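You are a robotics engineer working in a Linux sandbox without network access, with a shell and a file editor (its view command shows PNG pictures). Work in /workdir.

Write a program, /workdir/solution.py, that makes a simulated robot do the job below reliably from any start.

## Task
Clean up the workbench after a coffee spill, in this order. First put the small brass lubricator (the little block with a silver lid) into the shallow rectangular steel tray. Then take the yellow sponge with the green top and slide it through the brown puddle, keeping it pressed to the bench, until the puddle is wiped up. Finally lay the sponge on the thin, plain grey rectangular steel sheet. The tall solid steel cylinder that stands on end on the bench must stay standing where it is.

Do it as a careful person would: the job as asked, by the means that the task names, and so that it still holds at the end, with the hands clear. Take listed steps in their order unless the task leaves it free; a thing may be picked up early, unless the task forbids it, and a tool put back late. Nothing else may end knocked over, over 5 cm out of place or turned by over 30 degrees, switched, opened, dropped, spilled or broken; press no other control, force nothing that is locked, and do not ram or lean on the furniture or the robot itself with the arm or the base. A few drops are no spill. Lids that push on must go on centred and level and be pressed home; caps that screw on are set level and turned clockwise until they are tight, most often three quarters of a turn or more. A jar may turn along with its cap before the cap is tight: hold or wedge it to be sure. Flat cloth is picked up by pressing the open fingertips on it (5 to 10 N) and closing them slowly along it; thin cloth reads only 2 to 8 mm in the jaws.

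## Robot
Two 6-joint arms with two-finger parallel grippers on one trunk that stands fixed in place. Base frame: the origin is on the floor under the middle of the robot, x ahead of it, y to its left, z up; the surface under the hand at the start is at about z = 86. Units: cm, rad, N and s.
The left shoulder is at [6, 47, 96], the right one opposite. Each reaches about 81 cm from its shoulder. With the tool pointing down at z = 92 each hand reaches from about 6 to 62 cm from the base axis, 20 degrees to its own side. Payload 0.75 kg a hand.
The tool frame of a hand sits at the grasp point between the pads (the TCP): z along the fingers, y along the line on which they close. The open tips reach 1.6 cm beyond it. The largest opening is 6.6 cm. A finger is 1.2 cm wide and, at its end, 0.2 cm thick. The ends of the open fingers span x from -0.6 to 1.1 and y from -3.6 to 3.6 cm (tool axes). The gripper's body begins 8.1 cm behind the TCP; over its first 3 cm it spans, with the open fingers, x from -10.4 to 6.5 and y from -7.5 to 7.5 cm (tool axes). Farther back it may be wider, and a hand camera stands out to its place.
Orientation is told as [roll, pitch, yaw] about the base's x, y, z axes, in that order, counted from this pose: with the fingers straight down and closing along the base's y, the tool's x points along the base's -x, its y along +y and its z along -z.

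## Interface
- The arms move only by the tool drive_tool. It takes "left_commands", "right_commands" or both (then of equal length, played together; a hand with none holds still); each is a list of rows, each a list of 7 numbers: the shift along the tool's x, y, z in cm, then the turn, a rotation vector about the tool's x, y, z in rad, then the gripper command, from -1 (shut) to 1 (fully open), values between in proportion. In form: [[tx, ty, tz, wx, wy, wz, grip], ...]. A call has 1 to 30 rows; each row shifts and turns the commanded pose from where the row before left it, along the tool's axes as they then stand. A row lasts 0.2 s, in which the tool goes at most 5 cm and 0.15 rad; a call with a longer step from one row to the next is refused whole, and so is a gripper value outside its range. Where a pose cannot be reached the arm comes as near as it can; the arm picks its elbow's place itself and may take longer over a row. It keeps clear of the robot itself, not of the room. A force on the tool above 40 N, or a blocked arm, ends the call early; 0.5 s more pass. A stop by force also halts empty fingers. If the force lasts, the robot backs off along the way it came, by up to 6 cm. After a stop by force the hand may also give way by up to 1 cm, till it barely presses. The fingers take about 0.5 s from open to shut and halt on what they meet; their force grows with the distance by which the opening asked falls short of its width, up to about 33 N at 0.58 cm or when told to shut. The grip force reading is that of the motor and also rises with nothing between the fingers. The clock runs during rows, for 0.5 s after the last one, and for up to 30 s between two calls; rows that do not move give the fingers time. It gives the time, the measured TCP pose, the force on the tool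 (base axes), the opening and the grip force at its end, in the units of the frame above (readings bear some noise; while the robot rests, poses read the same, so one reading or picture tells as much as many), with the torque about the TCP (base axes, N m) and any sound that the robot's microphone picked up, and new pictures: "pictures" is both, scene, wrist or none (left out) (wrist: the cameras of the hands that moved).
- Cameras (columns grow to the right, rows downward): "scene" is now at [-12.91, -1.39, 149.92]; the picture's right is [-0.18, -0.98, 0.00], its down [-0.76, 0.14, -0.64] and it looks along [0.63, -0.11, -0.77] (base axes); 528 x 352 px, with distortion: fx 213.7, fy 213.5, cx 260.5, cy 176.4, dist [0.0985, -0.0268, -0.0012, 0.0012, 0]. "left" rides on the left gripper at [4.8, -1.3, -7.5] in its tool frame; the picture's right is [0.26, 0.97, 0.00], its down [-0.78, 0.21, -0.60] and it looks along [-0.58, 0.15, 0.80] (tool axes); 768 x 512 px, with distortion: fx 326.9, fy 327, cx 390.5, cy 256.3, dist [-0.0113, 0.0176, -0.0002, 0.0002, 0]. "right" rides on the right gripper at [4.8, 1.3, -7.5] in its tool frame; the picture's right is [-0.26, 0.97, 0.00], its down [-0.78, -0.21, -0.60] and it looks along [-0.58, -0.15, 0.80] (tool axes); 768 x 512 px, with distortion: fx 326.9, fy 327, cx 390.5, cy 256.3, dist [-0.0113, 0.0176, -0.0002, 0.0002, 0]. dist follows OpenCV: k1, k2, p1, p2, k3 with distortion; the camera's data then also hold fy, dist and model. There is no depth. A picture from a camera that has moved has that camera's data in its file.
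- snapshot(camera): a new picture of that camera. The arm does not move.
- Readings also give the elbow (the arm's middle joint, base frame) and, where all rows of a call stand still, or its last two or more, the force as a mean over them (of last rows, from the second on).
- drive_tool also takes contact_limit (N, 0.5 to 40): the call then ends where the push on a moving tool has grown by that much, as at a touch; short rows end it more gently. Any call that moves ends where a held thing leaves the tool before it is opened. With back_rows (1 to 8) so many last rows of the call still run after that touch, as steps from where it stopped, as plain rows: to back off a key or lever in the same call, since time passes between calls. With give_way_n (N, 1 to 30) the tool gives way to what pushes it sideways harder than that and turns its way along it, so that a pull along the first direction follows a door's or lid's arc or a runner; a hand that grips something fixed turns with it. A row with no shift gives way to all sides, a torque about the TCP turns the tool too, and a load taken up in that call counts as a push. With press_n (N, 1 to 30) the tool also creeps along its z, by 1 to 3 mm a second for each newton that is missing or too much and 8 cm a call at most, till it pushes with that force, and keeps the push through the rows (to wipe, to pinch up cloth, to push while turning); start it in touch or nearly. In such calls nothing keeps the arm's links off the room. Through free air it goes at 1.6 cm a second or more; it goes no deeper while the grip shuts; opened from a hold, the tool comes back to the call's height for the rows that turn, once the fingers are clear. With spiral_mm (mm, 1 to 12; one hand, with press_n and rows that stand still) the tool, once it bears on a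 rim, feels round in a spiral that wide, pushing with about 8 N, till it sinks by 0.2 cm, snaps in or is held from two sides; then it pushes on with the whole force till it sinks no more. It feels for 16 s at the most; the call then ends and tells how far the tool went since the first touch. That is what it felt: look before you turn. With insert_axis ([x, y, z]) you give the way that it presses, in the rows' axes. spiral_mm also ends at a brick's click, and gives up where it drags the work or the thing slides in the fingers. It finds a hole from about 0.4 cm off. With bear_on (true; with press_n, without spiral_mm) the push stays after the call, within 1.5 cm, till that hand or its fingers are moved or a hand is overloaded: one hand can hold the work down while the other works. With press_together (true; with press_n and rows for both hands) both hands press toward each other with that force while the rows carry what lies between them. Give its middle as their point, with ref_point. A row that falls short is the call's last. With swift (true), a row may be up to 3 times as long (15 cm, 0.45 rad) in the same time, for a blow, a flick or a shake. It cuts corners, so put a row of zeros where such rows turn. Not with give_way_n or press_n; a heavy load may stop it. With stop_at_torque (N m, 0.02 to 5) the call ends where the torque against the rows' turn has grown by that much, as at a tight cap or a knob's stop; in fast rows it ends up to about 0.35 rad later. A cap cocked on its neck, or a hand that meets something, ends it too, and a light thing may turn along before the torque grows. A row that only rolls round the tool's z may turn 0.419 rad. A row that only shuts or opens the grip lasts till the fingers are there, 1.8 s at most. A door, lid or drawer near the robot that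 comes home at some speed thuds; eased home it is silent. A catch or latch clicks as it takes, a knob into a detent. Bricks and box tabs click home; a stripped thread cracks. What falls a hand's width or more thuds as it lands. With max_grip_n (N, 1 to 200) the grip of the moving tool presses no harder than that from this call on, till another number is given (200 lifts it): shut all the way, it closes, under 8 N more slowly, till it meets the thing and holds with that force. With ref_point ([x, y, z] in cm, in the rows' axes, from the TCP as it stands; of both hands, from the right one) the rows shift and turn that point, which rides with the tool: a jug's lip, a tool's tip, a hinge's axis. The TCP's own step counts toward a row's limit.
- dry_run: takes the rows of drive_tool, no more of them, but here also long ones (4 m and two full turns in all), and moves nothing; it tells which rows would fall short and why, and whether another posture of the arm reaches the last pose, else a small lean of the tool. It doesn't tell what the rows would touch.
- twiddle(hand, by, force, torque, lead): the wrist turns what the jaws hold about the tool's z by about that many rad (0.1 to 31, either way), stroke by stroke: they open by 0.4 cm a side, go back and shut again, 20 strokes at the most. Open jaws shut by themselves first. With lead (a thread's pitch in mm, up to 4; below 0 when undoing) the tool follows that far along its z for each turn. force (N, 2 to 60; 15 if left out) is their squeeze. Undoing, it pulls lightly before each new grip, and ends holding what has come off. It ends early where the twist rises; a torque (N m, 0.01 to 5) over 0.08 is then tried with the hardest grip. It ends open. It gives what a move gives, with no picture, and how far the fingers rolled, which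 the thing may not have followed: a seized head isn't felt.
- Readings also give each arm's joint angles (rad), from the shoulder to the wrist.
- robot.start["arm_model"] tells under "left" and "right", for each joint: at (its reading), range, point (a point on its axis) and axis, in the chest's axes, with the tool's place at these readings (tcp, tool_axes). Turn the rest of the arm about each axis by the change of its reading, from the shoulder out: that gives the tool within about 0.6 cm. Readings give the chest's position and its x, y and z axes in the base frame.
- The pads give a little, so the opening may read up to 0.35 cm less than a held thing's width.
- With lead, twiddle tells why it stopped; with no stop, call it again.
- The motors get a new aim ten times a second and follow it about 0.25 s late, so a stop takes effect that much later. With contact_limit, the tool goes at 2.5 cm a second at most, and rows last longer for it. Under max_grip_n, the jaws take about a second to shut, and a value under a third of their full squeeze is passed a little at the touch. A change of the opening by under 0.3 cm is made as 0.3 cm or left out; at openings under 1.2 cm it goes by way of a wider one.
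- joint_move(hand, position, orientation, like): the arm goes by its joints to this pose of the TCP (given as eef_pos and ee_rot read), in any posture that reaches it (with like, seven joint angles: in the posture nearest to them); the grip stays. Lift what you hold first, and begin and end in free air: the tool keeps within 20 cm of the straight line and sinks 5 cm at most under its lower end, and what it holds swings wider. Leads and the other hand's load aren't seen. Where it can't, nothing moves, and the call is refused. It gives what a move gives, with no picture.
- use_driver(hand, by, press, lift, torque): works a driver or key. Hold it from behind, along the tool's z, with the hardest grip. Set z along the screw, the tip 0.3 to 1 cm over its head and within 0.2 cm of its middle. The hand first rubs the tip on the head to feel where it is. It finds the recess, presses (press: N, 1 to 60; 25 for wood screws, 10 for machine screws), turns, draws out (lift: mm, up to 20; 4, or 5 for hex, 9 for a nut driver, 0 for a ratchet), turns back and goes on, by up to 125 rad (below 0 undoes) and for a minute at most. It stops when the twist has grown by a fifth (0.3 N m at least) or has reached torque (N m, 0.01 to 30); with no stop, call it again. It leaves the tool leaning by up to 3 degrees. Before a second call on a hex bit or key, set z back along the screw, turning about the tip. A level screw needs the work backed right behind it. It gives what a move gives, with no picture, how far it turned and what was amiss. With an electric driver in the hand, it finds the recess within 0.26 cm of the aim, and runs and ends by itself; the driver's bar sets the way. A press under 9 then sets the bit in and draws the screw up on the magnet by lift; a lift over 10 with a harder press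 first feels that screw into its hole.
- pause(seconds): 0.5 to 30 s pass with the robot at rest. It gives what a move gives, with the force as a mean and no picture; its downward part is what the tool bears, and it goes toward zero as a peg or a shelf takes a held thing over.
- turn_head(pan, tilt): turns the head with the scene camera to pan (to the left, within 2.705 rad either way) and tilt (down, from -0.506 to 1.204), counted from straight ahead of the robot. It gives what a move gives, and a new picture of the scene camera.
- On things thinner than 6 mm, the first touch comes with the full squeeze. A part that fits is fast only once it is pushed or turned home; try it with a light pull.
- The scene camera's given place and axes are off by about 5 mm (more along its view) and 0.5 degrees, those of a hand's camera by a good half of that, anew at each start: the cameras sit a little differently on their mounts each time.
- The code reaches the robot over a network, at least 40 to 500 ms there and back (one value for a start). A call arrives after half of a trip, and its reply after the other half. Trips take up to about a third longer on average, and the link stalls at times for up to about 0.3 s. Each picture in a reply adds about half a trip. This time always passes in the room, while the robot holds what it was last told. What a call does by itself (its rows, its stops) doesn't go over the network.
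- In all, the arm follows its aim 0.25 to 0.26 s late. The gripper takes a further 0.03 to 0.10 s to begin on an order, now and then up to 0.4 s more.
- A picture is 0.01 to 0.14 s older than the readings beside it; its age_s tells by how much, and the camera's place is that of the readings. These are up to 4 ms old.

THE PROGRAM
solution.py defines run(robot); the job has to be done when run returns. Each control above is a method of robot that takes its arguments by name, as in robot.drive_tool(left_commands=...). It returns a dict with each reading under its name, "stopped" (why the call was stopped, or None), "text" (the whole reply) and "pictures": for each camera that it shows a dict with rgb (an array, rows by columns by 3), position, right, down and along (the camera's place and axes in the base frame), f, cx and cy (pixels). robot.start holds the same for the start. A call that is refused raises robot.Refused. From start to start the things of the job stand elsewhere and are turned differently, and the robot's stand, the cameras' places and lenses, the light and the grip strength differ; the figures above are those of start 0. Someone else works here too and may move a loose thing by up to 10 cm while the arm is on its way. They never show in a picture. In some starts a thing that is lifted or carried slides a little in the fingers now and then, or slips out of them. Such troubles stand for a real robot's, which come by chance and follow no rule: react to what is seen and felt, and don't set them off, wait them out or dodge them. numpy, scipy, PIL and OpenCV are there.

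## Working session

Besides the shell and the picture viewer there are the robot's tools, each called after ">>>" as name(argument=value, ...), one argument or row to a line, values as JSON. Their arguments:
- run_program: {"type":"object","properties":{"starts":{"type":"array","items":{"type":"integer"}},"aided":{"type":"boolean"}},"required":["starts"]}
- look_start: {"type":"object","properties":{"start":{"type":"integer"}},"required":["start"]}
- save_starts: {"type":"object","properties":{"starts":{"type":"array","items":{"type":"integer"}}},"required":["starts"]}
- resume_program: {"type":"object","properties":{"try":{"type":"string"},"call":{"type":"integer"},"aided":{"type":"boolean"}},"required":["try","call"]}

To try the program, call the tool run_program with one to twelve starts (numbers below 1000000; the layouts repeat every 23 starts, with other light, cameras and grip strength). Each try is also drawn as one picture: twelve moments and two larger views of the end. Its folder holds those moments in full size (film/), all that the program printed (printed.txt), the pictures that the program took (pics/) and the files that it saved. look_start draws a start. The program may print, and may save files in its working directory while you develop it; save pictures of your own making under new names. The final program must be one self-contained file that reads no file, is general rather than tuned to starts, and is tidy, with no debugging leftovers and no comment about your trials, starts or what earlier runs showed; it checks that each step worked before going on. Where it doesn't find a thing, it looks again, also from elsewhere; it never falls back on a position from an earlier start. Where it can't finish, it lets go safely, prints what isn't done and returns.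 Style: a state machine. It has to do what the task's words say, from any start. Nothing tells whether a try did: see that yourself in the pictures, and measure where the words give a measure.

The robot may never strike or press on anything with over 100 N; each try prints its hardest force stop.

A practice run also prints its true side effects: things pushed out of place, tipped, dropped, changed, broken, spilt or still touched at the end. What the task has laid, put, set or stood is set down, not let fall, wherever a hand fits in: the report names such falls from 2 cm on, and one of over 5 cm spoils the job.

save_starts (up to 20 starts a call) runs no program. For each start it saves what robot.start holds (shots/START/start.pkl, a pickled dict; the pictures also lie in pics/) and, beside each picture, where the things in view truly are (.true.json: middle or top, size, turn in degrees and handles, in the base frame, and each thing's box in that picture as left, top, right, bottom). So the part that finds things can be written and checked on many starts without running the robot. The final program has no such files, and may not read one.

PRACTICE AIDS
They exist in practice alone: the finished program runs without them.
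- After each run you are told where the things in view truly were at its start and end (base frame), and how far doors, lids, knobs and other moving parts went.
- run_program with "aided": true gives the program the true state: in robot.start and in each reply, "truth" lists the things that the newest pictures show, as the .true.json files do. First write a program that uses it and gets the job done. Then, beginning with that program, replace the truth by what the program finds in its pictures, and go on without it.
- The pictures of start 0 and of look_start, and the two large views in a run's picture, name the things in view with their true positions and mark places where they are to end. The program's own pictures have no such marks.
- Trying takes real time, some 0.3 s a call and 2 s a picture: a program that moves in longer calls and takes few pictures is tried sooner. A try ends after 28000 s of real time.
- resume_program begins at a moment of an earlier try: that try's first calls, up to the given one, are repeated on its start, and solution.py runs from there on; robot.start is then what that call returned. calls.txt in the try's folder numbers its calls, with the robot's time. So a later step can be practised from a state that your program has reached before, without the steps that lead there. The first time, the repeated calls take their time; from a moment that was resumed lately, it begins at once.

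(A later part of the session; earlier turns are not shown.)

```bash
cd /workdir && cat src/c_find.py
```

```text
# ---------------------------------------------------------------- finding things

STEEL, GREEN, BROWN, SHAFT = (-0.22, 0.32), (-0.63, 0.0), (0.26, -0.06), (-0.03, 0.05, -0.45)
TABLE = bench_grid((18, -70), (80, 62), 0.5)


class Slab:
    """A rectangular thing: its size, the heights between which it shows its colour, and that colour."""

    def __init__(self, length, width, low, high, colour):
        self.half, self.low, self.high, self.colour = np.array([length, width]) / 2, BENCH + low, BENCH + high, colour


TRAY, SHEET, SPONGE = Slab(15, 10, 2.2, 2.2, STEEL), Slab(16, 11, 0, 0.3, STEEL), Slab(9.4, 6.4, 2.6, 3.2, GREEN)
TRAY_FLOOR = BENCH + 0.4
BILLET_RADIUS, BILLET_TOP = 2.0, BENCH + 14
BLOCK = np.array([2.3, 2.75, 2.85])


class Found:
    """Where a thing is: its middle, the bearing of its long side, and how well the picture bears that out."""

    def __init__(self, centre, yaw, score):
        self.centre, self.yaw, self.score = np.array(centre, float), float(yaw), float(score)

    def local(self, points):
        return ((np.asarray(points, float) - self.centre) @ spin([0, 0, self.yaw]))[..., :2]

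    def outside(self, points, half):
        """Distance of points from the outline; below zero within it."""
        excess = np.abs(self.local(points)) - half
        return np.linalg.norm(np.maximum(excess, 0), axis=-1) + np.minimum(excess.max(-1), 0)


def patch_of(x, y, z, step):
    return bench_grid((x[0], y[0]), (x[1] + 1e-6, y[1] + 1e-6), step, z).reshape(-1, 3)


def lay_out(rows, points):
    """Model points (x, y, height) for each row (x, y, yaw), or for one found thing."""
    if isinstance(rows, Found):
        return lay_out(np.array([[*rows.centre[:2], rows.yaw]]), points)[0]
    cos, sin = np.cos(rows[:, 2:3]), np.sin(rows[:, 2:3])
    x, y, z = np.moveaxis(points, -1, 0)
    return np.stack([rows[:, :1] + cos * x - sin * y, rows[:, 1:2] + sin * x + cos * y, z + 0 * cos], -1)


def peaks(response, grid, count, spacing):
    response, found = response.copy(), []
    for _ in range(count):
        index = np.unravel_index(response.argmax(), response.shape)
        found.append((grid[index], float(response[index]), index))
        response[np.linalg.norm(grid[..., :2] - grid[index][:2], axis=-1) < spacing] = -9
    return found


def likeness(view, colour):
    """One at this colour, zero at the bench's and at any other."""
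    gap = np.linalg.norm(view.tints[..., :2] - np.float32(colour), axis=-1)
    return np.clip(1.25 - 1.4 * gap / np.float32(np.linalg.norm(colour)), 0, 1)


def fit_slab(view, slab, guess):
    """Fit the outline of a rectangular thing to the edges of its colour; from close by, its height as well."""
    image = likeness(view, slab.colour)
    normals = np.repeat([[0, 1, 0], [0, -1, 0], [1, 0, 0], [-1, 0, 0]], [14, 14, 9, 9], axis=0)
    along = np.concatenate([np.linspace(-0.78, 0.78, count) for count in (14, 14, 9, 9)])[:, None]
    edge = (normals + along * np.abs(normals[:, [1, 0, 2]])) * [*slab.half, 0]
    facing = (guess.local(view.position) - edge[:, :2]) * normals[:, :2]
    edge[:, 2] = np.where(facing.sum(1) > 0, slab.low, slab.high)
    pixel = np.linalg.norm(view.position - guess.centre) / view.matrix[0, 0]
    sight = (guess.centre - view.position) / (guess.centre - view.position)[2]

    def contrast(rows, width):
        inner, outer = (view.project(lay_out(rows, edge + way * normals) + rows[:, 3:, None] * sight)
                        for way in (-width, width))
        seen = lookup(view.clear, inner) * lookup(view.clear, outer)
        return (lookup(image, inner) - lookup(image, outer)) * seen, seen

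    steps = np.array([0.5, 0.5, 0.06, 0.4 if view.height < 20 else 0])
    best, _ = climb(lambda rows, scale: contrast(rows, max(1.5 * pixel, 0.5 * scale))[0].mean(1),
                    [*guess.centre[:2], guess.yaw, 0], steps, 6, span=2)
    edges, seen = contrast(best[None], 1.5 * pixel + 0.1)
    return Found(at(best, slab.high) + best[3] * sight, best[2], edges.sum() / max(seen.sum(), 0.6 * seen.size))


def find_slabs(view, slab, count=1):
    """The likeliest places of a rectangular thing anywhere in the picture."""
    grid = TABLE + [0, 0, (slab.low + slab.high) / 2 - BENCH]
    top = view.sample(likeness(view, slab.colour), grid)
    patch = bench_grid((-11, -11), (11.1, 11.1), 0.5)
    yaws = np.arange(0, np.pi, np.pi / 24)
    responses = []
    for yaw in yaws:
        gap = Found((0, 0, 0), yaw, 0).outside(patch, slab.half)
        inner, ring = gap < 0, (gap > 0.5) & (gap < 2)
        responses.append(cv2.filter2D(top, -1, inner / inner.sum() - ring / ring.sum()))
    responses = np.array(responses)
    return [fit_slab(view, slab, Found(point, yaws[responses[(np.s_[:], *index)].argmax()], value))
            for point, value, index in peaks(responses.max(0), grid, count, 10) if value > 0.45]


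def track_slab(view, slab, last):
    """Find a rectangular thing again, where it was or a hand's breadth from there."""
    fits = [fit_slab(view, slab, last)] + find_slabs(view, slab, 2)
    best = max((fit for fit in fits if apart(fit.centre, last.centre) < 14), key=lambda fit: fit.score)
    return best if best.score > 0.35 else None


def plainness(view, thing):
    """High where the inside of a steel rectangle is evenly lit, as a flat sheet's is and a tray's is not."""
    points = lay_out(thing, patch_of((-6.9, 6.9), (-4.6, 4.6), BENCH + 0.6, 0.4))
    return -float(view.sample(view.tints[..., 2], points).std())


def find_steel(view):
    """The tray and the sheet, or None for both where the two cannot be told apart."""
    pair = sorted(find_slabs(view, SHEET, 2), key=lambda thing: plainness(view, thing))
    if len(pair) < 2:
        return None, None
    return fit_slab(view, TRAY, pair[0]), pair[1]


def find_billet(view):
    """The standing cylinder: a light steel top on a dull shaft that is darker than the bench round its foot."""
    steel, light = likeness(view, STEEL), view.tints[..., 2]
    dull = np.exp(-(((view.tints - np.float32(SHAFT)) / np.float32([0.12, 0.2, 0.22])) ** 2).sum(-1))
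    ring = np.array([flat(angle) for angle in np.arange(8) * np.pi / 4])
    heights = np.linspace(BENCH + 0.7, BILLET_TOP - 3, 8)[:, None] * UP

    def score(rows, _):
        foot = np.c_[rows, np.zeros(len(rows))][:, None]
        away = (foot - view.position) * [1, 1, 0]
        away /= np.linalg.norm(away, axis=-1, keepdims=True)
        across = np.cross(UP, away)

        def step(inner, outer):
            rise = view.sample(light, foot + outer) - view.sample(light, foot + inner)
            return np.tanh(np.maximum(rise, -rise - 0.25) / 0.3).mean(1)

        outline = sum(step(heights[:5] + 1.4 * way, heights[:5] + 2.6 * way) for way in (across, -across))
        outline += step(heights[0] - 2 * away, BENCH * UP - 2.8 * away)
        shaft = sum(view.sample(dull, foot + heights + gap * across).mean(1) for gap in (-1.2, 0, 1.2)) / 3
        lid = view.sample(steel, foot + BILLET_TOP * UP + 1.3 * ring).mean(1)
        return shaft * (0.3 + outline) / 3.3 * (0.2 + 0.8 * lid)

    spots = TABLE[TABLE[..., 0] < 72][:, :2]
    best, top = climb(score, spots[score(spots, 1).argmax()], 0.25, 2)
    return Found(at(best, BENCH), 0, top) if top > 0.3 else None


def fit_lid(view, near, floor):
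    """The upright lubricator by the two silver plates of its lid; its yaw points to the brighter one."""
    steel, z = likeness(view, STEEL), floor + 3
    plates = [patch_of(x, (-0.8, 0.8), z, 0.2) for x in ((-1.15, -0.75), (-0.05, 0.35))]
    gap = patch_of((-0.4, -0.4), (-0.8, 0.8), z, 0.2)
    border = np.concatenate([patch_of((x, x), (-0.8, 0.8), z, 0.2) for x in (-1.6, 0.8)]
                            + [patch_of((-1.2, 0.4), (y, y), z, 0.2) for y in (-1.25, 1.25)])

    def mean(image, rows, points):
        return view.sample(image, lay_out(rows, points)).mean(1)

    def score(rows, _):
        lid = np.minimum(*(mean(steel, rows, plate) for plate in plates))
        return lid - 0.4 * mean(steel, rows, gap) - 0.8 * mean(steel, rows, border)

    rows = np.array([[*(near + 0.4 * flat(yaw))[:2], yaw] for yaw in np.arange(12) * np.pi / 12])
    fits = [climb(score, row, np.array([0.15, 0.15, 0.12]), 3, span=2) for row in rows[np.argsort(-score(rows, 1))[:4]]]
    best, top = max(fits, key=lambda fit: fit[1])
    if np.subtract(*(mean(view.tints[..., 2], best[None], plate) for plate in plates)) > 0:
        best = np.array([*(best - 0.8 * flat(best[2]))[:2], best[2] + np.pi])
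    return Found(at(best, floor + 1.5), best[2], top)


def find_lid(view, near, radius, floor=BENCH):
    grid = bench_grid(near[:2] - radius - 2, near[:2] + radius + 2, 0.2, floor + 3)
    steel = view.sample(likeness(view, STEEL) * view.clear, grid)
    response = 1.5 * cv2.blur(steel, (9, 9)) - 2 * cv2.blur(steel, (21, 21))
    fits = [fit_lid(view, point, floor) for point, value, _ in peaks(response, grid, 5, 2) if value > 0.15]
    return max(fits, key=lambda fit: fit.score, default=None)


def brass_in_tray(view, tray):
    """Whether a lump of brass, with steel all round it, shows through the tray's opening."""
    grid = bench_grid(tray.centre[:2] - 12, tray.centre[:2] + 12, 0.2, TRAY.high)
    warmth = view.sample(view.tints[..., 0] - view.tints[..., 1], grid)
    brass = ((warmth > -0.2) & view.sees(grid) & (tray.outside(grid, TRAY.half) < -0.6)).astype(np.uint8)
    _, labels, stats, middles = cv2.connectedComponentsWithStats(cv2.morphologyEx(brass, cv2.MORPH_CLOSE, np.ones((5, 5))))
    return any(2.5 < area * 0.04 < 20 and tray.outside(grid[int(i), int(j)], TRAY.half) < -1.3
               for area, (j, i) in zip(stats[1:, cv2.CC_STAT_AREA], middles[1:]))


def block_candidates(view, count=4):
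    """Small dark things on bare bench, those with a silver top first."""
    light = view.sample(view.tints[..., 2], TABLE + UP)
    warmth = view.sample(view.tints[..., 0] - view.tints[..., 1], TABLE + UP)
    lid = cv2.blur(view.sample(likeness(view, STEEL), TABLE + 3 * UP), (3, 3))
    patch = np.linalg.norm(bench_grid((-5, -5), (5.1, 5.1), 0.5)[..., :2], axis=-1)
    ring = ((patch > 3) & (patch < 4.5)).astype(np.float32)
    bare = cv2.filter2D(((light > -0.35) & (np.abs(warmth) < 0.2)).astype(np.float32), -1, ring / ring.sum())
    dark = np.clip(-cv2.blur(light, (3, 3)), 0, 0.6)
    response = (dark + 0.5 * lid) * bare ** 2 * (TABLE[..., 0] < 66) * (np.abs(TABLE[..., 1]) < 45)
    return [Found(point, 0, value) for point, value, _ in peaks(response, TABLE + 1.5 * UP, count, 5) if value > 0.25]


def wetness(view, points):
    """One where coffee stands, less where only a film is left; shadows and grey stains give zero."""
    tints = view.sample(view.tints, points)
    return np.minimum((tints[..., 0] - 0.02) / 0.2, -tints[..., 2] / 0.35) * view.sees(points)


def find_puddle(view):
    """Points of the bench that the puddle covers, or None."""
    grid = bench_grid((20, -45), (68, 45), 0.4)
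    wet = cv2.morphologyEx((wetness(view, grid) > 0.45).astype(np.uint8), cv2.MORPH_CLOSE, np.ones((3, 3)))
    count, labels, stats, _ = cv2.connectedComponentsWithStats(wet)
    areas = stats[1:, cv2.CC_STAT_AREA] * 0.16
    return grid[labels == 1 + areas.argmax()] if count > 1 and areas.max() > 15 else None


def room_map(mask):
    """For each cell of TABLE, the distance to the nearest marked one; below zero within the marked ones."""
    mask = mask.astype(np.uint8)
    return 0.5 * (cv2.distanceTransform(1 - mask, cv2.DIST_L2, 5) - cv2.distanceTransform(mask, cv2.DIST_L2, 5))


def room_at(room, points):
    cells = (np.asarray(points)[..., :2] - TABLE[0, 0, :2]) / 0.5
    return lookup(room, np.clip(cells, 0, np.array(room.shape) - 1)[..., ::-1])


def clutter(view):
    """Cells of TABLE that are not bare bench, and among them those of dark machinery, which may stand tall."""
    tints = view.sample(view.tints, TABLE)
    odd = (np.linalg.norm(tints[..., :2], axis=-1) > 0.2) | (tints[..., 2] < -0.6)
    dark = (tints[..., 2] < -0.3) & (tints[..., 1] - tints[..., 0] > 0.25)
    return odd, cv2.morphologyEx(dark.astype(np.uint8), cv2.MORPH_OPEN, np.ones((3, 3))) > 0
```

```bash
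cd /workdir && cat src/d_arm.py src/e_plan.py
```

```text
# ---------------------------------------------------------------- arms
# A pose is (x, y, z, heading, lean, side) of the point between the fingertips: the fingers point down and close
# across the heading, then swing forward by lean and to the left by side.

TIP = np.array([0.4, 0.0, 1.6])
UPPER_ARM, FOREARM, WRIST_TO_TIP = 30.6, 30.0, np.array([0.4, 0.0, 21.6])
JAWS = 6.6
RISKY = 10.0


def pose_at(point, heading, lean=0.0, side=0.0):
    return np.array([*point, heading, lean, side], float)


def axes_of(poses):
    angles = np.asarray(poses)[..., [3, 5, 4]] * [1, 1, -1]
    turns = Rotation.from_euler("ZXY", angles.reshape(-1, 3)).as_matrix()
    return (turns @ TOOL_DOWN).reshape(angles.shape[:-1] + (3, 3))


def backed_off(poses, rise):
    """The same poses, drawn back along the fingers until they are this much higher."""
    fingers = axes_of(poses)[..., 2]
    return poses + np.concatenate([fingers * rise / fingers[..., 2:], 0 * fingers], -1)


def line(start, end, step):
    """Poses from start (left out) to end, no more than step apart and within a row's turn."""
    gap = end - start
    count = max(1, int(np.ceil(max(np.linalg.norm(gap[:3]) / step, np.abs(gap[3:]).sum() / 0.12))))
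    return start + gap * np.arange(1, count + 1)[:, None] / count


def gripper_hull():
    rim = [(x, y) for x in np.linspace(-10.4, 6.5, 7) for y in np.linspace(-7.5, 7.5, 7) if abs(y) > 7 or abs(x + 2) > 8]
    body = [(x, y, z) for x, y in rim for z in (-8.1, -13)] + [(6.5, 0, -6.5)]
    fingers = [(x, y * way, z) for x, y, z in ((0.4, 3.6, 1.6), (2, 5, -2), (-1.5, 5, -2), (0, 6, -5)) for way in (-1, 1)]
    return np.array(body + fingers) - TIP


HULL = gripper_hull()


class Room:
    """What the arms have to keep clear of."""

    def __init__(self, billet, machinery):
        self.billet, self.machinery = billet, room_map(machinery)

    def billet_gap(self, points):
        across = np.linalg.norm(points[..., :2] - self.billet[:2], axis=-1) - BILLET_RADIUS
        above = points[..., 2] - BILLET_TOP
        return np.hypot(np.maximum(across, 0), np.maximum(above, 0)) + np.minimum(np.maximum(across, above), 0)

    def risk(self, shoulder, poses):
        """Zero for an easy pose, above RISKY for one that is out of reach or comes too close to something."""
        poses = np.asarray(poses).reshape(-1, 6)
        axes = axes_of(poses)
        wrist = poses[:, :3] - axes @ WRIST_TO_TIP
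        span = wrist - shoulder
        length = np.linalg.norm(span, axis=1, keepdims=True)
        outward = span / length
        upward = UP - outward * outward[:, 2:]
        upward /= np.linalg.norm(upward, axis=1, keepdims=True)
        along = np.minimum((length ** 2 + UPPER_ARM ** 2 - FOREARM ** 2) / (2 * length), UPPER_ARM)
        elbow = shoulder + along * outward + np.sqrt(UPPER_ARM ** 2 - along ** 2) * upward
        forearm = (wrist - elbow) / np.linalg.norm(wrist - elbow, axis=1, keepdims=True)
        bend = np.arccos(np.clip((forearm * axes[..., 2]).sum(1), -1, 1))
        roll = np.abs(poses[:, 3] - np.arctan2(span[:, 1], span[:, 0]))
        links = np.stack([elbow + share * (wrist - elbow) for share in np.linspace(0, 1, 11)]
                         + [wrist + reach * axes[..., 2] for reach in (3, 6)], 1)
        hull = poses[:, None, :3] + HULL @ axes.transpose(0, 2, 1)
        gap = np.minimum(self.billet_gap(hull).min(1), self.billet_gap(links).min(1) - 3.5)
        crowding = np.clip(np.minimum(2.5 - room_at(self.machinery, hull), BENCH + 13 - hull[..., 2]), 0, 4)
        lowest = hull[:, HULL[:, 2] < -8, 2].min(1)

        def ramp(value, easy, limit):
            return RISKY * np.maximum((value - easy) / (limit - easy), 0) ** 2

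        return (ramp(length[:, 0], 56.5, 60.0) + ramp(length[:, 0], 24, 17) + ramp(bend, 1.95, 2.2) + ramp(bend, 0.5, 0.2)
                + ramp(roll, 1.3, 2.6) + ramp(gap, 6, 1) + ramp(lowest, BENCH + 4.5, BENCH + 3) + 2 * crowding.mean(1))


class Setback(Exception):
    """A move ended early, or a step did not come out as planned."""


class Hand:
    """One arm. Its readings are corrected by `error`, which every look at the bench renews."""

    def __init__(self, robot, name):
        self.robot, self.name, self.reply = robot, name, robot.start
        self.shoulder = np.array([6.0, 47.0 if name == "left" else -47.0, 96.0])
        self.error, self.opening = np.zeros(6), JAWS
        self.views, self.ties = [], []
        self.aim = tip, axes = self.reading()
        view = View(self.reply["pictures"][name], tip)
        self.mount = camera_mount([view], axes.T @ (view.position - tip) + TIP, axes.T @ view.axes) - TIP

    def reading(self):
        axes = Rotation.from_euler("xyz", self.reply[self.name + "_ee_rot"]).as_matrix() @ TOOL_DOWN
        return self.reply[self.name + "_eef_pos"] + axes @ TIP, axes

    @property
    def width(self):
        return self.reply[self.name + "_gripper_width"]

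    def radial(self, point):
        return bearing(np.asarray(point)[:3] - self.shoulder)

    def pose(self):
        tip, axes = self.reading()
        heading, side, lean = Rotation.from_matrix(spin(self.error[3:]) @ axes @ TOOL_DOWN).as_euler("ZXY")
        return pose_at(tip + self.error[:3], self.radial(tip) + wrap(heading - self.radial(tip)), -lean, side)

    def drive(self, aims, rest=0, **options):
        """Send the arm through these (tip, axes), given as its own readings would tell them."""
        grip, rows = 2 * self.opening / JAWS - 1, []
        for tip, axes in aims:
            now = self.aim[1]
            shift, turn = tip - axes @ TIP - (self.aim[0] - now @ TIP), rotvec(now.T @ axes)
            count = max(1, int(np.ceil(max(np.linalg.norm(shift) / 4.8, np.linalg.norm(turn) / 0.145))))
            for _ in range(count):
                rows.append([*(now.T @ shift / count).tolist(), *(turn / count).tolist(), grip])
                now = now @ spin(turn / count)
            self.aim = tip, axes
        rows += [[0.0] * 6 + [grip]] * rest
        for first in range(0, len(rows), 30):
            self.reply = self.robot.drive_tool(**{self.name + "_commands": rows[first:first + 30]}, pictures="none",
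                                               **options)
            if self.reply["stopped"]:
                self.aim = self.reading()
                raise Setback(f"the {self.name} arm stopped: {self.reply['stopped']}")

    def follow(self, poses):
        self.drive([(pose[:3] - self.error[:3], spin(-self.error[3:]) @ axes_of(pose)) for pose in poses])

    def nudge(self, shift, turn=(0, 0, 0)):
        self.drive([(self.aim[0] + shift, spin(turn) @ self.aim[1])])

    def grip(self, opening, force=200):
        self.opening = opening
        self.drive([], rest=7, max_grip_n=force)

    def route(self, room, goal, cruise, step):
        """The safest of some ways to a pose, each at least as high as cruise; low ones are preferred."""
        start, ways = self.pose(), []
        across = np.r_[np.cross(UP, flat(bearing(goal - start))), 0, 0, 0]
        for extra, detour in itertools.product((0, 3, 7, 13, 20), (0, 5, -5, 10, -10, 16, -16)):
            first, last = (backed_off(end, max(0, cruise + extra - end[2])) for end in (start, goal))
            stops = [start, first, (first + last) / 2 + detour * across, last, goal]
            legs = [line(a, b, step) for a, b in zip(stops, stops[1:]) if np.abs(a - b).max() > 0.05]
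            path = np.concatenate(legs + [goal[None]])
            ways.append((room.risk(self.shoulder, path).max() + 0.4 * extra + 0.05 * abs(detour), path))
        path = min(ways, key=lambda way: way[0])[1]
        if room.risk(self.shoulder, path).max() > 1.5 * max(RISKY, room.risk(self.shoulder, start)[0]):
            raise Setback(f"the {self.name} arm has no safe way there")
        return path

    def travel(self, room, goal, cruise):
        self.follow(self.route(room, goal, cruise, 3.5))

    def settle(self, goal, tolerance=(0.3, 0.15, 0.3)):
        """Nudge the hand to within tolerance (along the heading, across it, in height) of a pose."""
        for _ in range(6):
            now = self.pose()
            miss, turn = goal[:3] - now[:3], rotvec(axes_of(goal) @ axes_of(now).T)
            if (np.abs(miss @ spin([0, 0, goal[3]])) < tolerance).all() and np.linalg.norm(turn) < 0.03:
                return
            self.nudge(np.clip(miss, -1, 1), np.clip(0.7 * turn, -0.05, 0.05))

    def step_along(self, track, rise):
        """One step up or down the line of the fingers through this pose; tells how far the hand really went."""
        now = self.pose()
        miss = backed_off(track, now[2] + rise - track[2])[:3] - now[:3]
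        self.nudge(at(np.clip(0.7 * miss, -0.5, 0.5), rise))
        return abs(self.pose()[2] - now[2])

    def lower(self, goal, last=0.0, push=14.0):
        """Come down to a pose, over the last stretch in short steps.

        Returns False where the upward force grows by push in that stretch, or the hand stalls, before it is there."""
        stalled, friction = 0.0, 4.0
        while (left := self.pose()[2] - goal[2]) > 0.1:
            drop = float(np.clip(left - last, 0.3, 0.8))
            sunk = self.step_along(goal, -drop)
            force = self.reply[self.name + "_wrist_force"][2]
            stalled = max(0.0, stalled + drop - 2 * sunk)
            if left - sunk > last - 0.3 and sunk > 0.6 * drop:
                friction = max(friction, min(force, 9.0))
            if force - friction > (push if left - sunk < last else 14) or stalled > 3.5:
                return False
        return True

    def rise(self, height):
        """Draw the hand back along its fingers until it is this high."""
        track = self.pose()
        for _ in range(12):
            left = height - self.pose()[2]
            if left < 0.3:
                return
            self.step_along(track, float(np.clip(left, 0.6, 1.3)))

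    def glide(self, path):
        """Follow a path a few poses at a time and hold its height, which the soft joints would not do by themselves."""
        offset = self.aim[0][2] - self.reading()[0][2]
        for first in range(0, len(path), 3):
            stretch = path[first:first + 3]
            self.follow(stretch + [0, 0, offset, 0, 0, 0])
            offset = np.clip(offset + 0.7 * (stretch[-1, 2] - self.pose()[2]), -2.5, 2.5)

    def glance(self):
        tip, axes = self.reading()
        view = View(self.robot.snapshot(camera=self.name)["pictures"][self.name], tip, tip + axes @ self.mount)
        view.correct(self.error)
        return view

    def look(self, scene, afresh=False):
        """Take a picture and find the hand's true pose by matching the bench in it with earlier pictures."""
        view = self.glance()
        if afresh or not self.views:
            self.views, self.ties = [], []
            view.correct(np.zeros(6))
            turn_to_match(Ties(scene, view, 0.35, 0.2 * view.height + 1, 10))
        for reach, softness in ((1.5, 3), (0.7, 1.5)):
            ties = [Ties(scene, view, 0.3, max(reach, 1.2))]
            ties += [Ties(old, view, max(old.height, view.height) / 180, reach) for old in self.views[-2:]]
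            adjust([view], ties, softness)
        if sum(tie.agreeing() for tie in ties) >= 10:
            self.views.append(view)
            self.ties += ties
            adjust(self.views, self.ties, 1.5)
            self.error = view.error.copy()
        view.correct(self.error)
        return view

# ---------------------------------------------------------------- choosing poses

CARRY = 4.2
LEANS = (0.0, 0.15, 0.3, 0.42, 0.55)
BLOCK_GRIP, SPONGE_GRIP = 1.0, 1.4


def pose_grid(points, headings, leans, sides=(0.0,)):
    return np.array([pose_at(*choice) for choice in itertools.product(points, headings, leans, sides)])


def effort(room, hand, poses, rise=CARRY):
    """How awkward it is to come down to each of these poses."""
    risk = np.maximum(room.risk(hand.shoulder, poses), room.risk(hand.shoulder, backed_off(poses, rise)))
    return risk + 0.2 * (poses[:, 3] - hand.radial(poses[:, :3].mean(0))) ** 2 + poses[:, 4] ** 2 + 25 * poses[:, 5] ** 2


def easiest(poses, costs):
    if costs.min() > 1.5 * RISKY:
        raise Setback("the place is out of safe reach")
    return poses[costs.argmin()]


def matched(takes, take_costs, puts, put_costs):
    """The easiest way to take a thing, given that it has to be put down with the same lean."""
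    return easiest(takes, take_costs + [put_costs[puts[:, 4] == lean].min() for lean in takes[:, 4]])


def viewpoint(room, hand, point, height):
    """A pose from which the hand's camera has this point well in front of the fingers."""
    poses = pose_grid([at(point, BENCH + height + extra) for extra in (0, 3)],
                      hand.radial(point) + np.array([0, -0.5, 0.5]), (0.0, 0.2, 0.4, 0.6))
    poses[:, :3] -= [flat(pose[3]) * (pose[2] - BENCH) * (0.2 + 0.8 * pose[4]) for pose in poses]
    return easiest(poses, effort(room, hand, poses, 0) + 0.2 * (poses[:, 2] - BENCH - height))


def block_takes(room, hand, block, things):
    """Grips on the lubricator, across its flat sides rather than over its nipple, and with room for the fingers."""
    radial = hand.radial(block.centre)
    headings = radial + wrap(block.yaw + np.arange(4) * np.pi / 2 - radial)
    poses = pose_grid([block.centre], headings, LEANS, (0, -0.12, 0.12, -0.25, 0.25))
    poses = backed_off(poses, BLOCK_GRIP - 1.7) + [0, 0, 0.2, 0, 0, 0]
    fingers = poses[:, None, :3] + axes_of(poses)[:, None, :, 1] * np.array([[-2.6], [2.6]])
    cramped = np.clip(0.5 - room_at(things, fingers).min(1), 0, 1.5)
    return poses, effort(room, hand, poses) + 4 * np.sin(poses[:, 3] - block.yaw) ** 2 + 2 * cramped


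def block_puts(room, hand, tray, leans):
    spots = lay_out(tray, patch_of((-3.5, 3.5), (-1, 1), TRAY_FLOOR + BLOCK_GRIP, 1))
    poses = pose_grid(spots, hand.radial(tray.centre) + np.arange(-1.6, 1.7, 0.2), leans, (0, -0.15, 0.15))
    return poses, effort(room, hand, poses) + 0.05 * (tray.local(poses[:, :3]) ** 2 @ [1, 4])


def sponge_takes(room, hand, sponge):
    radial = hand.radial(sponge.centre)
    headings = radial + wrap(sponge.yaw + np.array([0, np.pi]) - radial)
    poses = pose_grid([at(sponge.centre, BENCH + SPONGE_GRIP)], headings, LEANS[2:])
    return poses, effort(room, hand, poses)


def sponge_outline(grow=0.0):
    grid = np.array([(x, y, 0) for x in np.linspace(-1, 1, 9) for y in np.linspace(-1, 1, 7) if max(abs(x), abs(y)) == 1])
    return grid * [*(SPONGE.half + grow), 0]


def sponge_puts(room, hand, sheet, leans):
    spots = lay_out(sheet, patch_of((-3, 3), (-1.5, 1.5), SHEET.high + SPONGE_GRIP, 0.75))
    poses = pose_grid(spots, hand.radial(sheet.centre) + np.arange(-1.6, 1.65, 0.1), leans)
    overhang = sheet.outside(lay_out(poses[:, [0, 1, 3]], sponge_outline()), SHEET.half).max(1)
    return poses, (effort(room, hand, poses) + 0.7 * np.maximum(overhang + 2.2, 0) ** 2
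                   + 0.05 * (sheet.local(poses[:, :3]) ** 2).sum(1))


def plan_wipe(room, hand, wet, things, lean, margin):
    """Sideways strokes that start beside the wet points, cover them all and keep the margin from other things."""
    middle, plans = at((wet.min(0) + wet.max(0)) / 2, BENCH + SPONGE_GRIP), []
    cells = patch_of((-13, 13), (-13, 13), 0, 0.5)
    for heading, way in itertools.product(hand.radial(middle) + np.arange(-1.5, 1.55, 0.15), (1, -1)):
        frame = spin([0, 0, heading])
        spots = ((wet - middle) @ frame)[:, :2]
        footprint = np.concatenate([sponge_outline(), sponge_outline(-1.6)]) @ frame.T
        free = cells[room_at(things, (middle + cells @ frame.T)[:, None] + footprint).min(1) > margin]
        if not len(free):
            continue
        (near, right), (far, left) = spots.min(0), spots.max(0)
        spread = max(1.0, (far - near) / 2 - 2.2)
        stroke = np.arange(right - 4, left + 4.5, 1.0)
        wished = np.array([((near + far) / 2 + lane * spread, across, 0) for lane, order in ((0, way), (1, -way), (-1, way))
                           for across in stroke[::order]])
        stops = free[np.linalg.norm(wished[:, None] - free, axis=-1).argmin(1)]
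        depth = (SPONGE.half - np.abs(spots[:, None] - np.unique(stops, axis=0)[:, :2])).min(-1)
        missed = np.maximum(1 - np.clip(depth, 0, 1.5).sum(1) / 6, 0)
        stops = pose_grid(middle + stops @ frame.T, [heading], [lean])
        path = np.concatenate([stops[:1]] + [line(a, b, 1.2) for a, b in zip(stops, stops[1:]) if (a != b).any()])
        scrape = max(0.0, margin - room_at(things, path[:, None, :3] + footprint).min())
        plans.append((30 * missed.mean() + 3 * missed.max() + 2 * (depth_at_start(spots, path[0], middle, frame)) + 3 * scrape
                      + effort(room, hand, path, 0).max(), path))
    if not plans:
        raise Setback("there is no room to wipe")
    return min(plans, key=lambda plan: plan[0])[1]


def depth_at_start(spots, pose, middle, frame):
    return (np.abs(spots - ((pose[:3] - middle) @ frame)[:2]) < SPONGE.half).all(1).mean()
```

```bash
cd /workdir && cat src/f_job.py z_dev.py load.py lg.py; ls runs
```

```text
# ---------------------------------------------------------------- the job

class Job:
    """The state machine. Each state is a method that does one step, checks it and names the next state."""

    MOST_VISITS = 9
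    HEAD_POSES = ((0.0, 0.85), (0.25, 0.75), (-0.25, 0.75), (0.0, 1.0))

    def __init__(self, robot):
        self.robot = robot
        self.hands = [Hand(robot, "left"), Hand(robot, "right")]
        self.hand = self.scene = self.room = self.things = None
        self.tray = self.sheet = self.billet = self.sponge = self.block = self.puddle = self.wet = None
        self.held_at = None
        self.rounds = 0
        self.undone = ["the lubricator is not in the tray", "the puddle is not wiped up", "the sponge is not on the sheet"]
        self.block_in_tray = self.wiped = self.sponge_on_sheet = False

    def run(self):
        state, visits = self.survey, collections.Counter()
        while state:
            visits[state] += 1
            if visits[state] > self.MOST_VISITS and state not in (self.survey, self.let_go) or visits[state] > 25:
                break
            try:
                state = state()
            except (Setback, self.robot.Refused) as reason:
                print(f"{state.__name__}: {reason}")
                state = self.let_go
        self.finish()

    # ------------------------------------------------------------ helpers

    def nearest_hand(self, *points):
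        return min(self.hands, key=lambda hand: max(apart(hand.shoulder, point) for point in points))

    def park(self, hand):
        rest = pose_at([32, hand.shoulder[1], BENCH + 25.5], 0)
        if np.linalg.norm(hand.pose()[:3] - rest[:3]) < 3:
            return
        if self.room:
            hand.travel(self.room, rest, BILLET_TOP + 4)
        else:
            raised = np.r_[at(hand.pose(), rest[2]), hand.pose()[3:]]
            hand.follow([*line(hand.pose(), raised, 3), *line(raised, rest, 4)])

    def head_view(self, pan, tilt):
        return View(self.robot.turn_head(pan=pan, tilt=tilt)["pictures"]["scene"])

    def look_at(self, point, height):
        self.hand.travel(self.room, viewpoint(self.room, self.hand, point, height), BENCH + 8)
        return self.hand.look(self.scene, afresh=True)

    def clear_of(self, mask, *gone):
        """The room between the things in this mask, leaving out those within each (point, radius)."""
        for point, radius in gone:
            mask = mask & (np.linalg.norm(TABLE[..., :2] - point[:2], axis=-1) > radius)
        return room_map(mask)

    def tray_holds_block(self, view):
        self.block_in_tray = brass_in_tray(view, track_slab(view, TRAY, self.tray) or self.tray)
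        return self.block_in_tray

    def carry(self, goal, least_width):
        """Carry the held thing low over the bench to above this pose."""
        hover = backed_off(goal, CARRY)
        self.hand.rise(hover[2])
        self.hand.glide(self.hand.route(self.room, hover, hover[2] - 0.5, 2.0))
        self.hand.settle(hover)
        if self.hand.width < least_width:
            raise Setback("the hand is empty")

    # ------------------------------------------------------------ states

    def survey(self):
        """With both arms out of the way, find everything in the head camera's picture."""
        for hand in self.hands:
            self.park(hand)
        for pan, tilt in self.HEAD_POSES:
            view = self.scene = self.head_view(pan, tilt)
            if self.tray and self.sheet:
                self.tray = track_slab(view, TRAY, self.tray) or self.tray
                self.sheet = track_slab(view, SHEET, self.sheet) or self.sheet
            else:
                self.tray, self.sheet = find_steel(view)
            self.billet = find_billet(view) or self.billet
            self.sponge = next(iter(find_slabs(view, SPONGE)), None)
            if self.puddle is None:
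                self.puddle = self.wet = find_puddle(view)
            if self.tray and self.billet and self.sponge and self.puddle is not None:
                break
        else:
            raise Setback("not everything is in sight")
        self.things, machinery = clutter(view)
        self.room = Room(self.billet.centre, machinery & (self.tray.outside(TABLE, TRAY.half) > 2.5) & (TABLE[..., 0] > 35))
        if not self.block_in_tray:
            return self.find_block
        self.wet = remains(view, self.puddle)
        self.wiped = self.wet is None
        self.sponge_on_sheet = self.sheet.outside(self.sponge.centre, SHEET.half) < -2.5
        return None if self.wiped and self.sponge_on_sheet else self.take_sponge

    def find_block(self):
        """Look closely at each likely place of the lubricator, and then over the whole bench."""
        places = [thing.centre for thing in block_candidates(self.scene, 3)] + [self.tray.centre]
        places += [np.array([x, y, BENCH]) for y in (-15, 5, -35) for x in (33, 50)]
        self.hand = self.nearest_hand(self.tray.centre)
        for place in places:
            try:
                view = self.look_at(place, 17)
            except Setback as reason:
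                print(reason)
                continue
            self.block = locate_block(view, place, 14, self.tray)
            if self.block:
                return self.take_block
            if place is self.tray.centre and self.tray_holds_block(view):
                return self.survey
        raise Setback("the lubricator is nowhere to be seen")

    def take_block(self):
        hand, room = self.hand, self.room
        puts = block_puts(room, hand, self.tray, LEANS)
        for rise in (8, 3.2):
            things = self.clear_of(self.things, (self.block.centre + [1, 0, 0], 3.2))
            goal = matched(*block_takes(room, hand, self.block, things), *puts)
            hand.opening = 4.8 + 1.2 * abs(np.sin(goal[3] - self.block.yaw))
            hand.travel(room, backed_off(goal, rise), BENCH + 4.2)
            hand.settle(backed_off(goal, rise))
            last, self.block = self.block, locate_block(hand.look(self.scene), self.block.centre, 12, self.tray)
            if not self.block:
                raise Setback("the lubricator is gone")
            if apart(last.centre, self.block.centre) > 1.5:
                return self.take_block
        goal += pose_at(self.block.centre - last.centre, wrap(self.block.yaw - last.yaw, np.pi / 2))
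        hand.settle(backed_off(goal, 3.2))
        if not hand.lower(goal):
            raise Setback("the fingers met something")
        hand.grip(0)
        if not 1.7 < hand.width < 4.2:
            raise Setback("the fingers missed the lubricator")
        self.held_at = np.r_[hand.pose()[2] - BENCH, goal[4]]
        return self.put_block

    def put_block(self):
        hand = self.hand
        height, lean = self.held_at
        for _ in range(3):
            goal = easiest(*block_puts(self.room, hand, self.tray, [lean]))
            goal[2] = TRAY_FLOOR + height
            self.carry(goal, 1.7)
            last, self.tray = self.tray, track_slab(hand.glance(), TRAY, self.tray) or self.tray
            if apart(last.centre, self.tray.centre) < 0.8:
                break
        hand.lower(backed_off(goal, -0.8), last=1.7, push=4)
        self.held_at = None
        hand.grip(hand.width + 1.6)
        hand.rise(BENCH + 5)
        hand.opening = JAWS
        hand.travel(self.room, viewpoint(self.room, hand, self.tray.centre, 12), BENCH + 8)
        self.tray_holds_block(hand.glance())
        return self.survey

    def take_sponge(self):
        hand = self.hand = self.nearest_hand(self.sponge.centre, self.puddle.mean(0), self.sheet.centre)
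        self.sponge_on_sheet = False
        hand.opening = JAWS
        self.sponge = track_slab(self.look_at(self.sponge.centre, 17), SPONGE, self.sponge)
        puts = sponge_puts(self.room, hand, self.sheet, LEANS[2:])
        for rise in (9, 2.9):
            if not self.sponge:
                raise Setback("the sponge is gone")
            goal = matched(*sponge_takes(self.room, hand, self.sponge), *puts)
            hand.travel(self.room, backed_off(goal, rise), BENCH + 4.3)
            hand.settle(backed_off(goal, rise))
            last, self.sponge = self.sponge, track_slab(hand.look(self.scene), SPONGE, self.sponge)
            if self.sponge and apart(last.centre, self.sponge.centre) > 1.5:
                return self.take_sponge
        if not self.sponge:
            raise Setback("the sponge is gone")
        goal += pose_at(self.sponge.centre - last.centre, wrap(self.sponge.yaw - last.yaw, np.pi))
        hand.settle(backed_off(goal, 2.9), (0.3, 0.05, 0.5))
        if not hand.lower(goal):
            raise Setback("the fingers met something")
        hand.grip(0, 9)
        self.held_at = np.r_[hand.pose()[2] - BENCH, goal[4]]
        hand.rise(goal[2] + CARRY)
        if not 2 < hand.width < 6:
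            raise Setback("the fingers missed the sponge")
        return self.lay_sponge if self.wiped else self.wipe

    def wipe(self):
        hand = self.hand
        height, lean = self.held_at
        own = find_slabs(self.scene, SPONGE)[0]
        things = self.things & (own.outside(self.scene.drop(TABLE, BENCH + 1.6), SPONGE.half) > 1e9) | self.things & (
            np.minimum(*(own.outside(self.scene.drop(TABLE, z), SPONGE.half) for z in (BENCH, SPONGE.high))) > 1.2)
        things &= cv2.dilate((wetness(self.scene, TABLE) > 0.3).astype(np.uint8), np.ones((5, 5))) == 0
        path = plan_wipe(self.room, hand, self.wet, room_map(things), lean, 0.8 - 0.5 * self.rounds)
        path[:, 2] = BENCH + height
        self.carry(path[0], 2)
        depth = min(0.8 + 0.1 * self.rounds, height - 0.3)
        hand.lower(backed_off(path[0], -depth), last=depth + 0.7, push=6 + self.rounds)
        self.rounds += 1
        path[:, 2] = hand.pose()[2]
        hand.glide(path[1:])
        return self.check_wipe

    def check_wipe(self):
        goal = easiest(*sponge_puts(self.room, self.hand, self.sheet, [self.held_at[1]]))
        self.carry(goal, 2)
        self.wet = remains(self.head_view(*self.HEAD_POSES[0]), self.puddle)
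        self.wiped = self.wet is None
        return self.lay_sponge if self.wiped or self.rounds >= 5 else self.wipe

    def lay_sponge(self):
        hand = self.hand
        height, lean = self.held_at
        goal = easiest(*sponge_puts(self.room, hand, self.sheet, [lean]))
        goal[2] = SHEET.high + height
        self.carry(goal, 2)
        hand.lower(backed_off(goal, -0.7), last=1.6, push=2.5)
        self.held_at = None
        hand.grip(JAWS)
        hand.rise(BENCH + 5.5)
        track_slab(hand.glance(), SPONGE, Found(goal[:3], goal[3], 0))
        return self.survey

    def let_go(self):
        """After a setback: set down whatever is still held, open the fingers and draw back."""
        hand = self.hand
        if hand:
            if self.held_at is not None and hand.width > 1.5:
                now = hand.pose()
                hand.lower(backed_off(now, BENCH + self.held_at[0] - now[2]))
            self.held_at = None
            hand.grip(JAWS)
            hand.rise(BENCH + 8)
        return self.survey

    def finish(self):
        for done, text in zip((self.block_in_tray, self.wiped, self.sponge_on_sheet), self.undone):
            if not done:
                print("Not done:", text)


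def remains(view, puddle):
    """What is still wet where the puddle was, or None."""
    grid = bench_grid(puddle.min(0)[:2] - 3, puddle.max(0)[:2] + 3, 0.3)
    near = np.linalg.norm(grid[..., None, :2] - puddle[::3, :2], axis=-1).min(-1) < 1.5
    wet = (wetness(view, grid) > 0.3) & near
    return grid[wet] if wet.sum() * 0.09 > 0.4 else None


def locate_block(view, near, radius, tray):
    found = find_lid(view, near, radius)
    return found if found and found.score > 0.52 else None


def run(robot):
    Job(robot).run()

# ---- dev instrumentation
import pickle, time, traceback
np.set_printoptions(precision=2, suppress=True, linewidth=200)
LOG = []; TXT = open('dev.txt', 'w')
def note(*a): print(*a, file=TXT, flush=True)
class Spy:
    def __init__(s, robot): s._r = robot; s.start = robot.start; s.Refused = robot.Refused; s.n = 0; s.t = 0
    def __getattr__(s, k):
        f = getattr(s._r, k)
        def g(**kw):
            r = f(**kw); s.n += 1; s.t = r.get('time', s.t); s.last = r
            if k == 'drive_tool':
                h = 'left' if 'left_commands' in kw else 'right'
                note(f"  #{s.n} t={s.t:.1f} {h[0]} n={len(kw[h+'_commands'])} p={np.array(r[h+'_eef_pos'])} F={r[h+'_wrist_force']} w={r[h+'_gripper_width']} gf={r[h+'_grasp_force']}", r['stopped'] or '', [l for l in r['text'].split('\n') if 'sound' in l or 'short' in l] or '')
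            return r
        return g
def _wrap_state(name):
    f = getattr(Job, name)
    def g(self):
        note(f'== {name} #{self.robot.n} t={self.robot.t:.0f}'); STATE[0] = name; SEQ.append(name); return f(self)
    g.__name__ = name; setattr(Job, name, g)
STATE = ['']; SEQ = []
for _n in STATES if 'STATES' in globals() else ('survey', 'find_block', 'take_block', 'put_block', 'take_sponge', 'wipe', 'check_wipe', 'lay_sponge', 'let_go'): _wrap_state(_n)
def _keep(v, kind, truth, **k):
    LOG.append(dict(kind=kind, state=STATE[0], pic=dict(rgb=v.rgb.astype(np.uint8), f=v.matrix[0,0], fy=v.matrix[1,1], cx=v.matrix[0,2], cy=v.matrix[1,2], dist=v.dist, position=v.read_position, right=v.read_axes[:,0], down=v.read_axes[:,1], along=v.read_axes[:,2]), pivot=v.pivot if v.on_hand else None, error=v.error, truth=truth, **k))
_look = Hand.look
_glance = Hand.glance
def glance(self):
    v = _glance(self); _keep(v, self.name, self.robot.last.get('truth'), pose=self.pose()); return v
Hand.glance = glance
def look(self, scene, afresh=False):
    n = 0 if afresh else len(self.ties); t0 = time.time(); v = _look(self, scene, afresh)
    note('  look', self.name, 'pose', self.pose(), 'err', v.error[:3], np.degrees(v.error[3:]), [(t.agreeing(), len(t.weights)) for t in self.ties[n:]], f'{time.time()-t0:.1f}s')
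    LOG[-1].update(error=v.error, pose=self.pose()); return v
Hand.look = look
_head = Job.head_view
def head_view(self, *a):
    v = _head(self, *a); _keep(v, 'scene', self.robot.last.get('truth')); return v
Job.head_view = head_view
def _trace(name):
    f = globals()[name]
    def g(*a, **k):
        r = f(*a, **k)
        note('  ', name, (r.centre, round(np.degrees(r.yaw)), round(r.score, 2)) if isinstance(r, Found) else r if r is None or len(r) <= 6 and np.ndim(r) == 1 else len(r))
        if name == 'plan_wipe': LOG.append(dict(kind='wipe', path=r.copy(), wet=a[2], things=a[3]))
        return r
    globals()[name] = g
for _n in ('track_slab', 'locate_block', 'matched', 'remains', 'plan_wipe'): _trace(_n)
def run(robot):
    spy = Spy(robot)
    try: Job(spy).run()
    except Exception: traceback.print_exc(); note(traceback.format_exc())
    finally: pickle.dump(LOG, open('log.pkl', 'wb')); print(' '.join(SEQ), f't={spy.t:.0f}')
from data import *
import time,glob
for f in sorted(glob.glob('src/*.py')): exec(open(f).read())
def scenes():
    return {s:(View(scene_of(L)),{t['name']:t for t in [r for r in L if r['tag']=='scene'][0]['truth']}) for s,L in logs().items()}
def runlog(d):
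    L=pickle.load(open(f'runs/{d}/log.pkl','rb'))
    for e in L:
        if 'pic' in e:
            v=View(e['pic'],e['pivot']); v.correct(e['error']); e['view']=v; e['T']={t['name']:t for t in e['truth'] or []}
    return [e for e in L if 'pic' in e],[e for e in L if 'pic' not in e]
# usage: lg.py rundir [cols scale] [indices/filters]
import sys
from data import *
d=sys.argv[1]; L=[e for e in pickle.load(open(f'runs/{d}/log.pkl','rb')) if 'pic' in e]
cols=int(sys.argv[2]); sc=float(sys.argv[3]); sel=sys.argv[4:]
ims=[]
for i,e in enumerate(L):
    if sel and str(i) not in sel and e['state'] not in sel and e['kind'] not in sel: continue
    im=cv2.resize(e['pic']['rgb'],(int(768*sc),int(512*sc)),interpolation=cv2.INTER_AREA); cv2.putText(im,f"{i} {e['state']}",(3,15),0,.5,(255,255,0),1); ims.append(im)
tile(ims,cols)
003_start0
004_start0
005_start0
006_start1
006_start10
006_start11
006_start12
006_start2
006_start3
006_start4
006_start5
006_start6
006_start7
006_start8
006_start9
007_start13
007_start14
007_start15
007_start16
007_start17
007_start18
007_start19
007_start20
007_start21
007_start22
008_start0
009_start0
010_start0
011_start1
011_start11
011_start14
011_start16
011_start19
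011_start4
```

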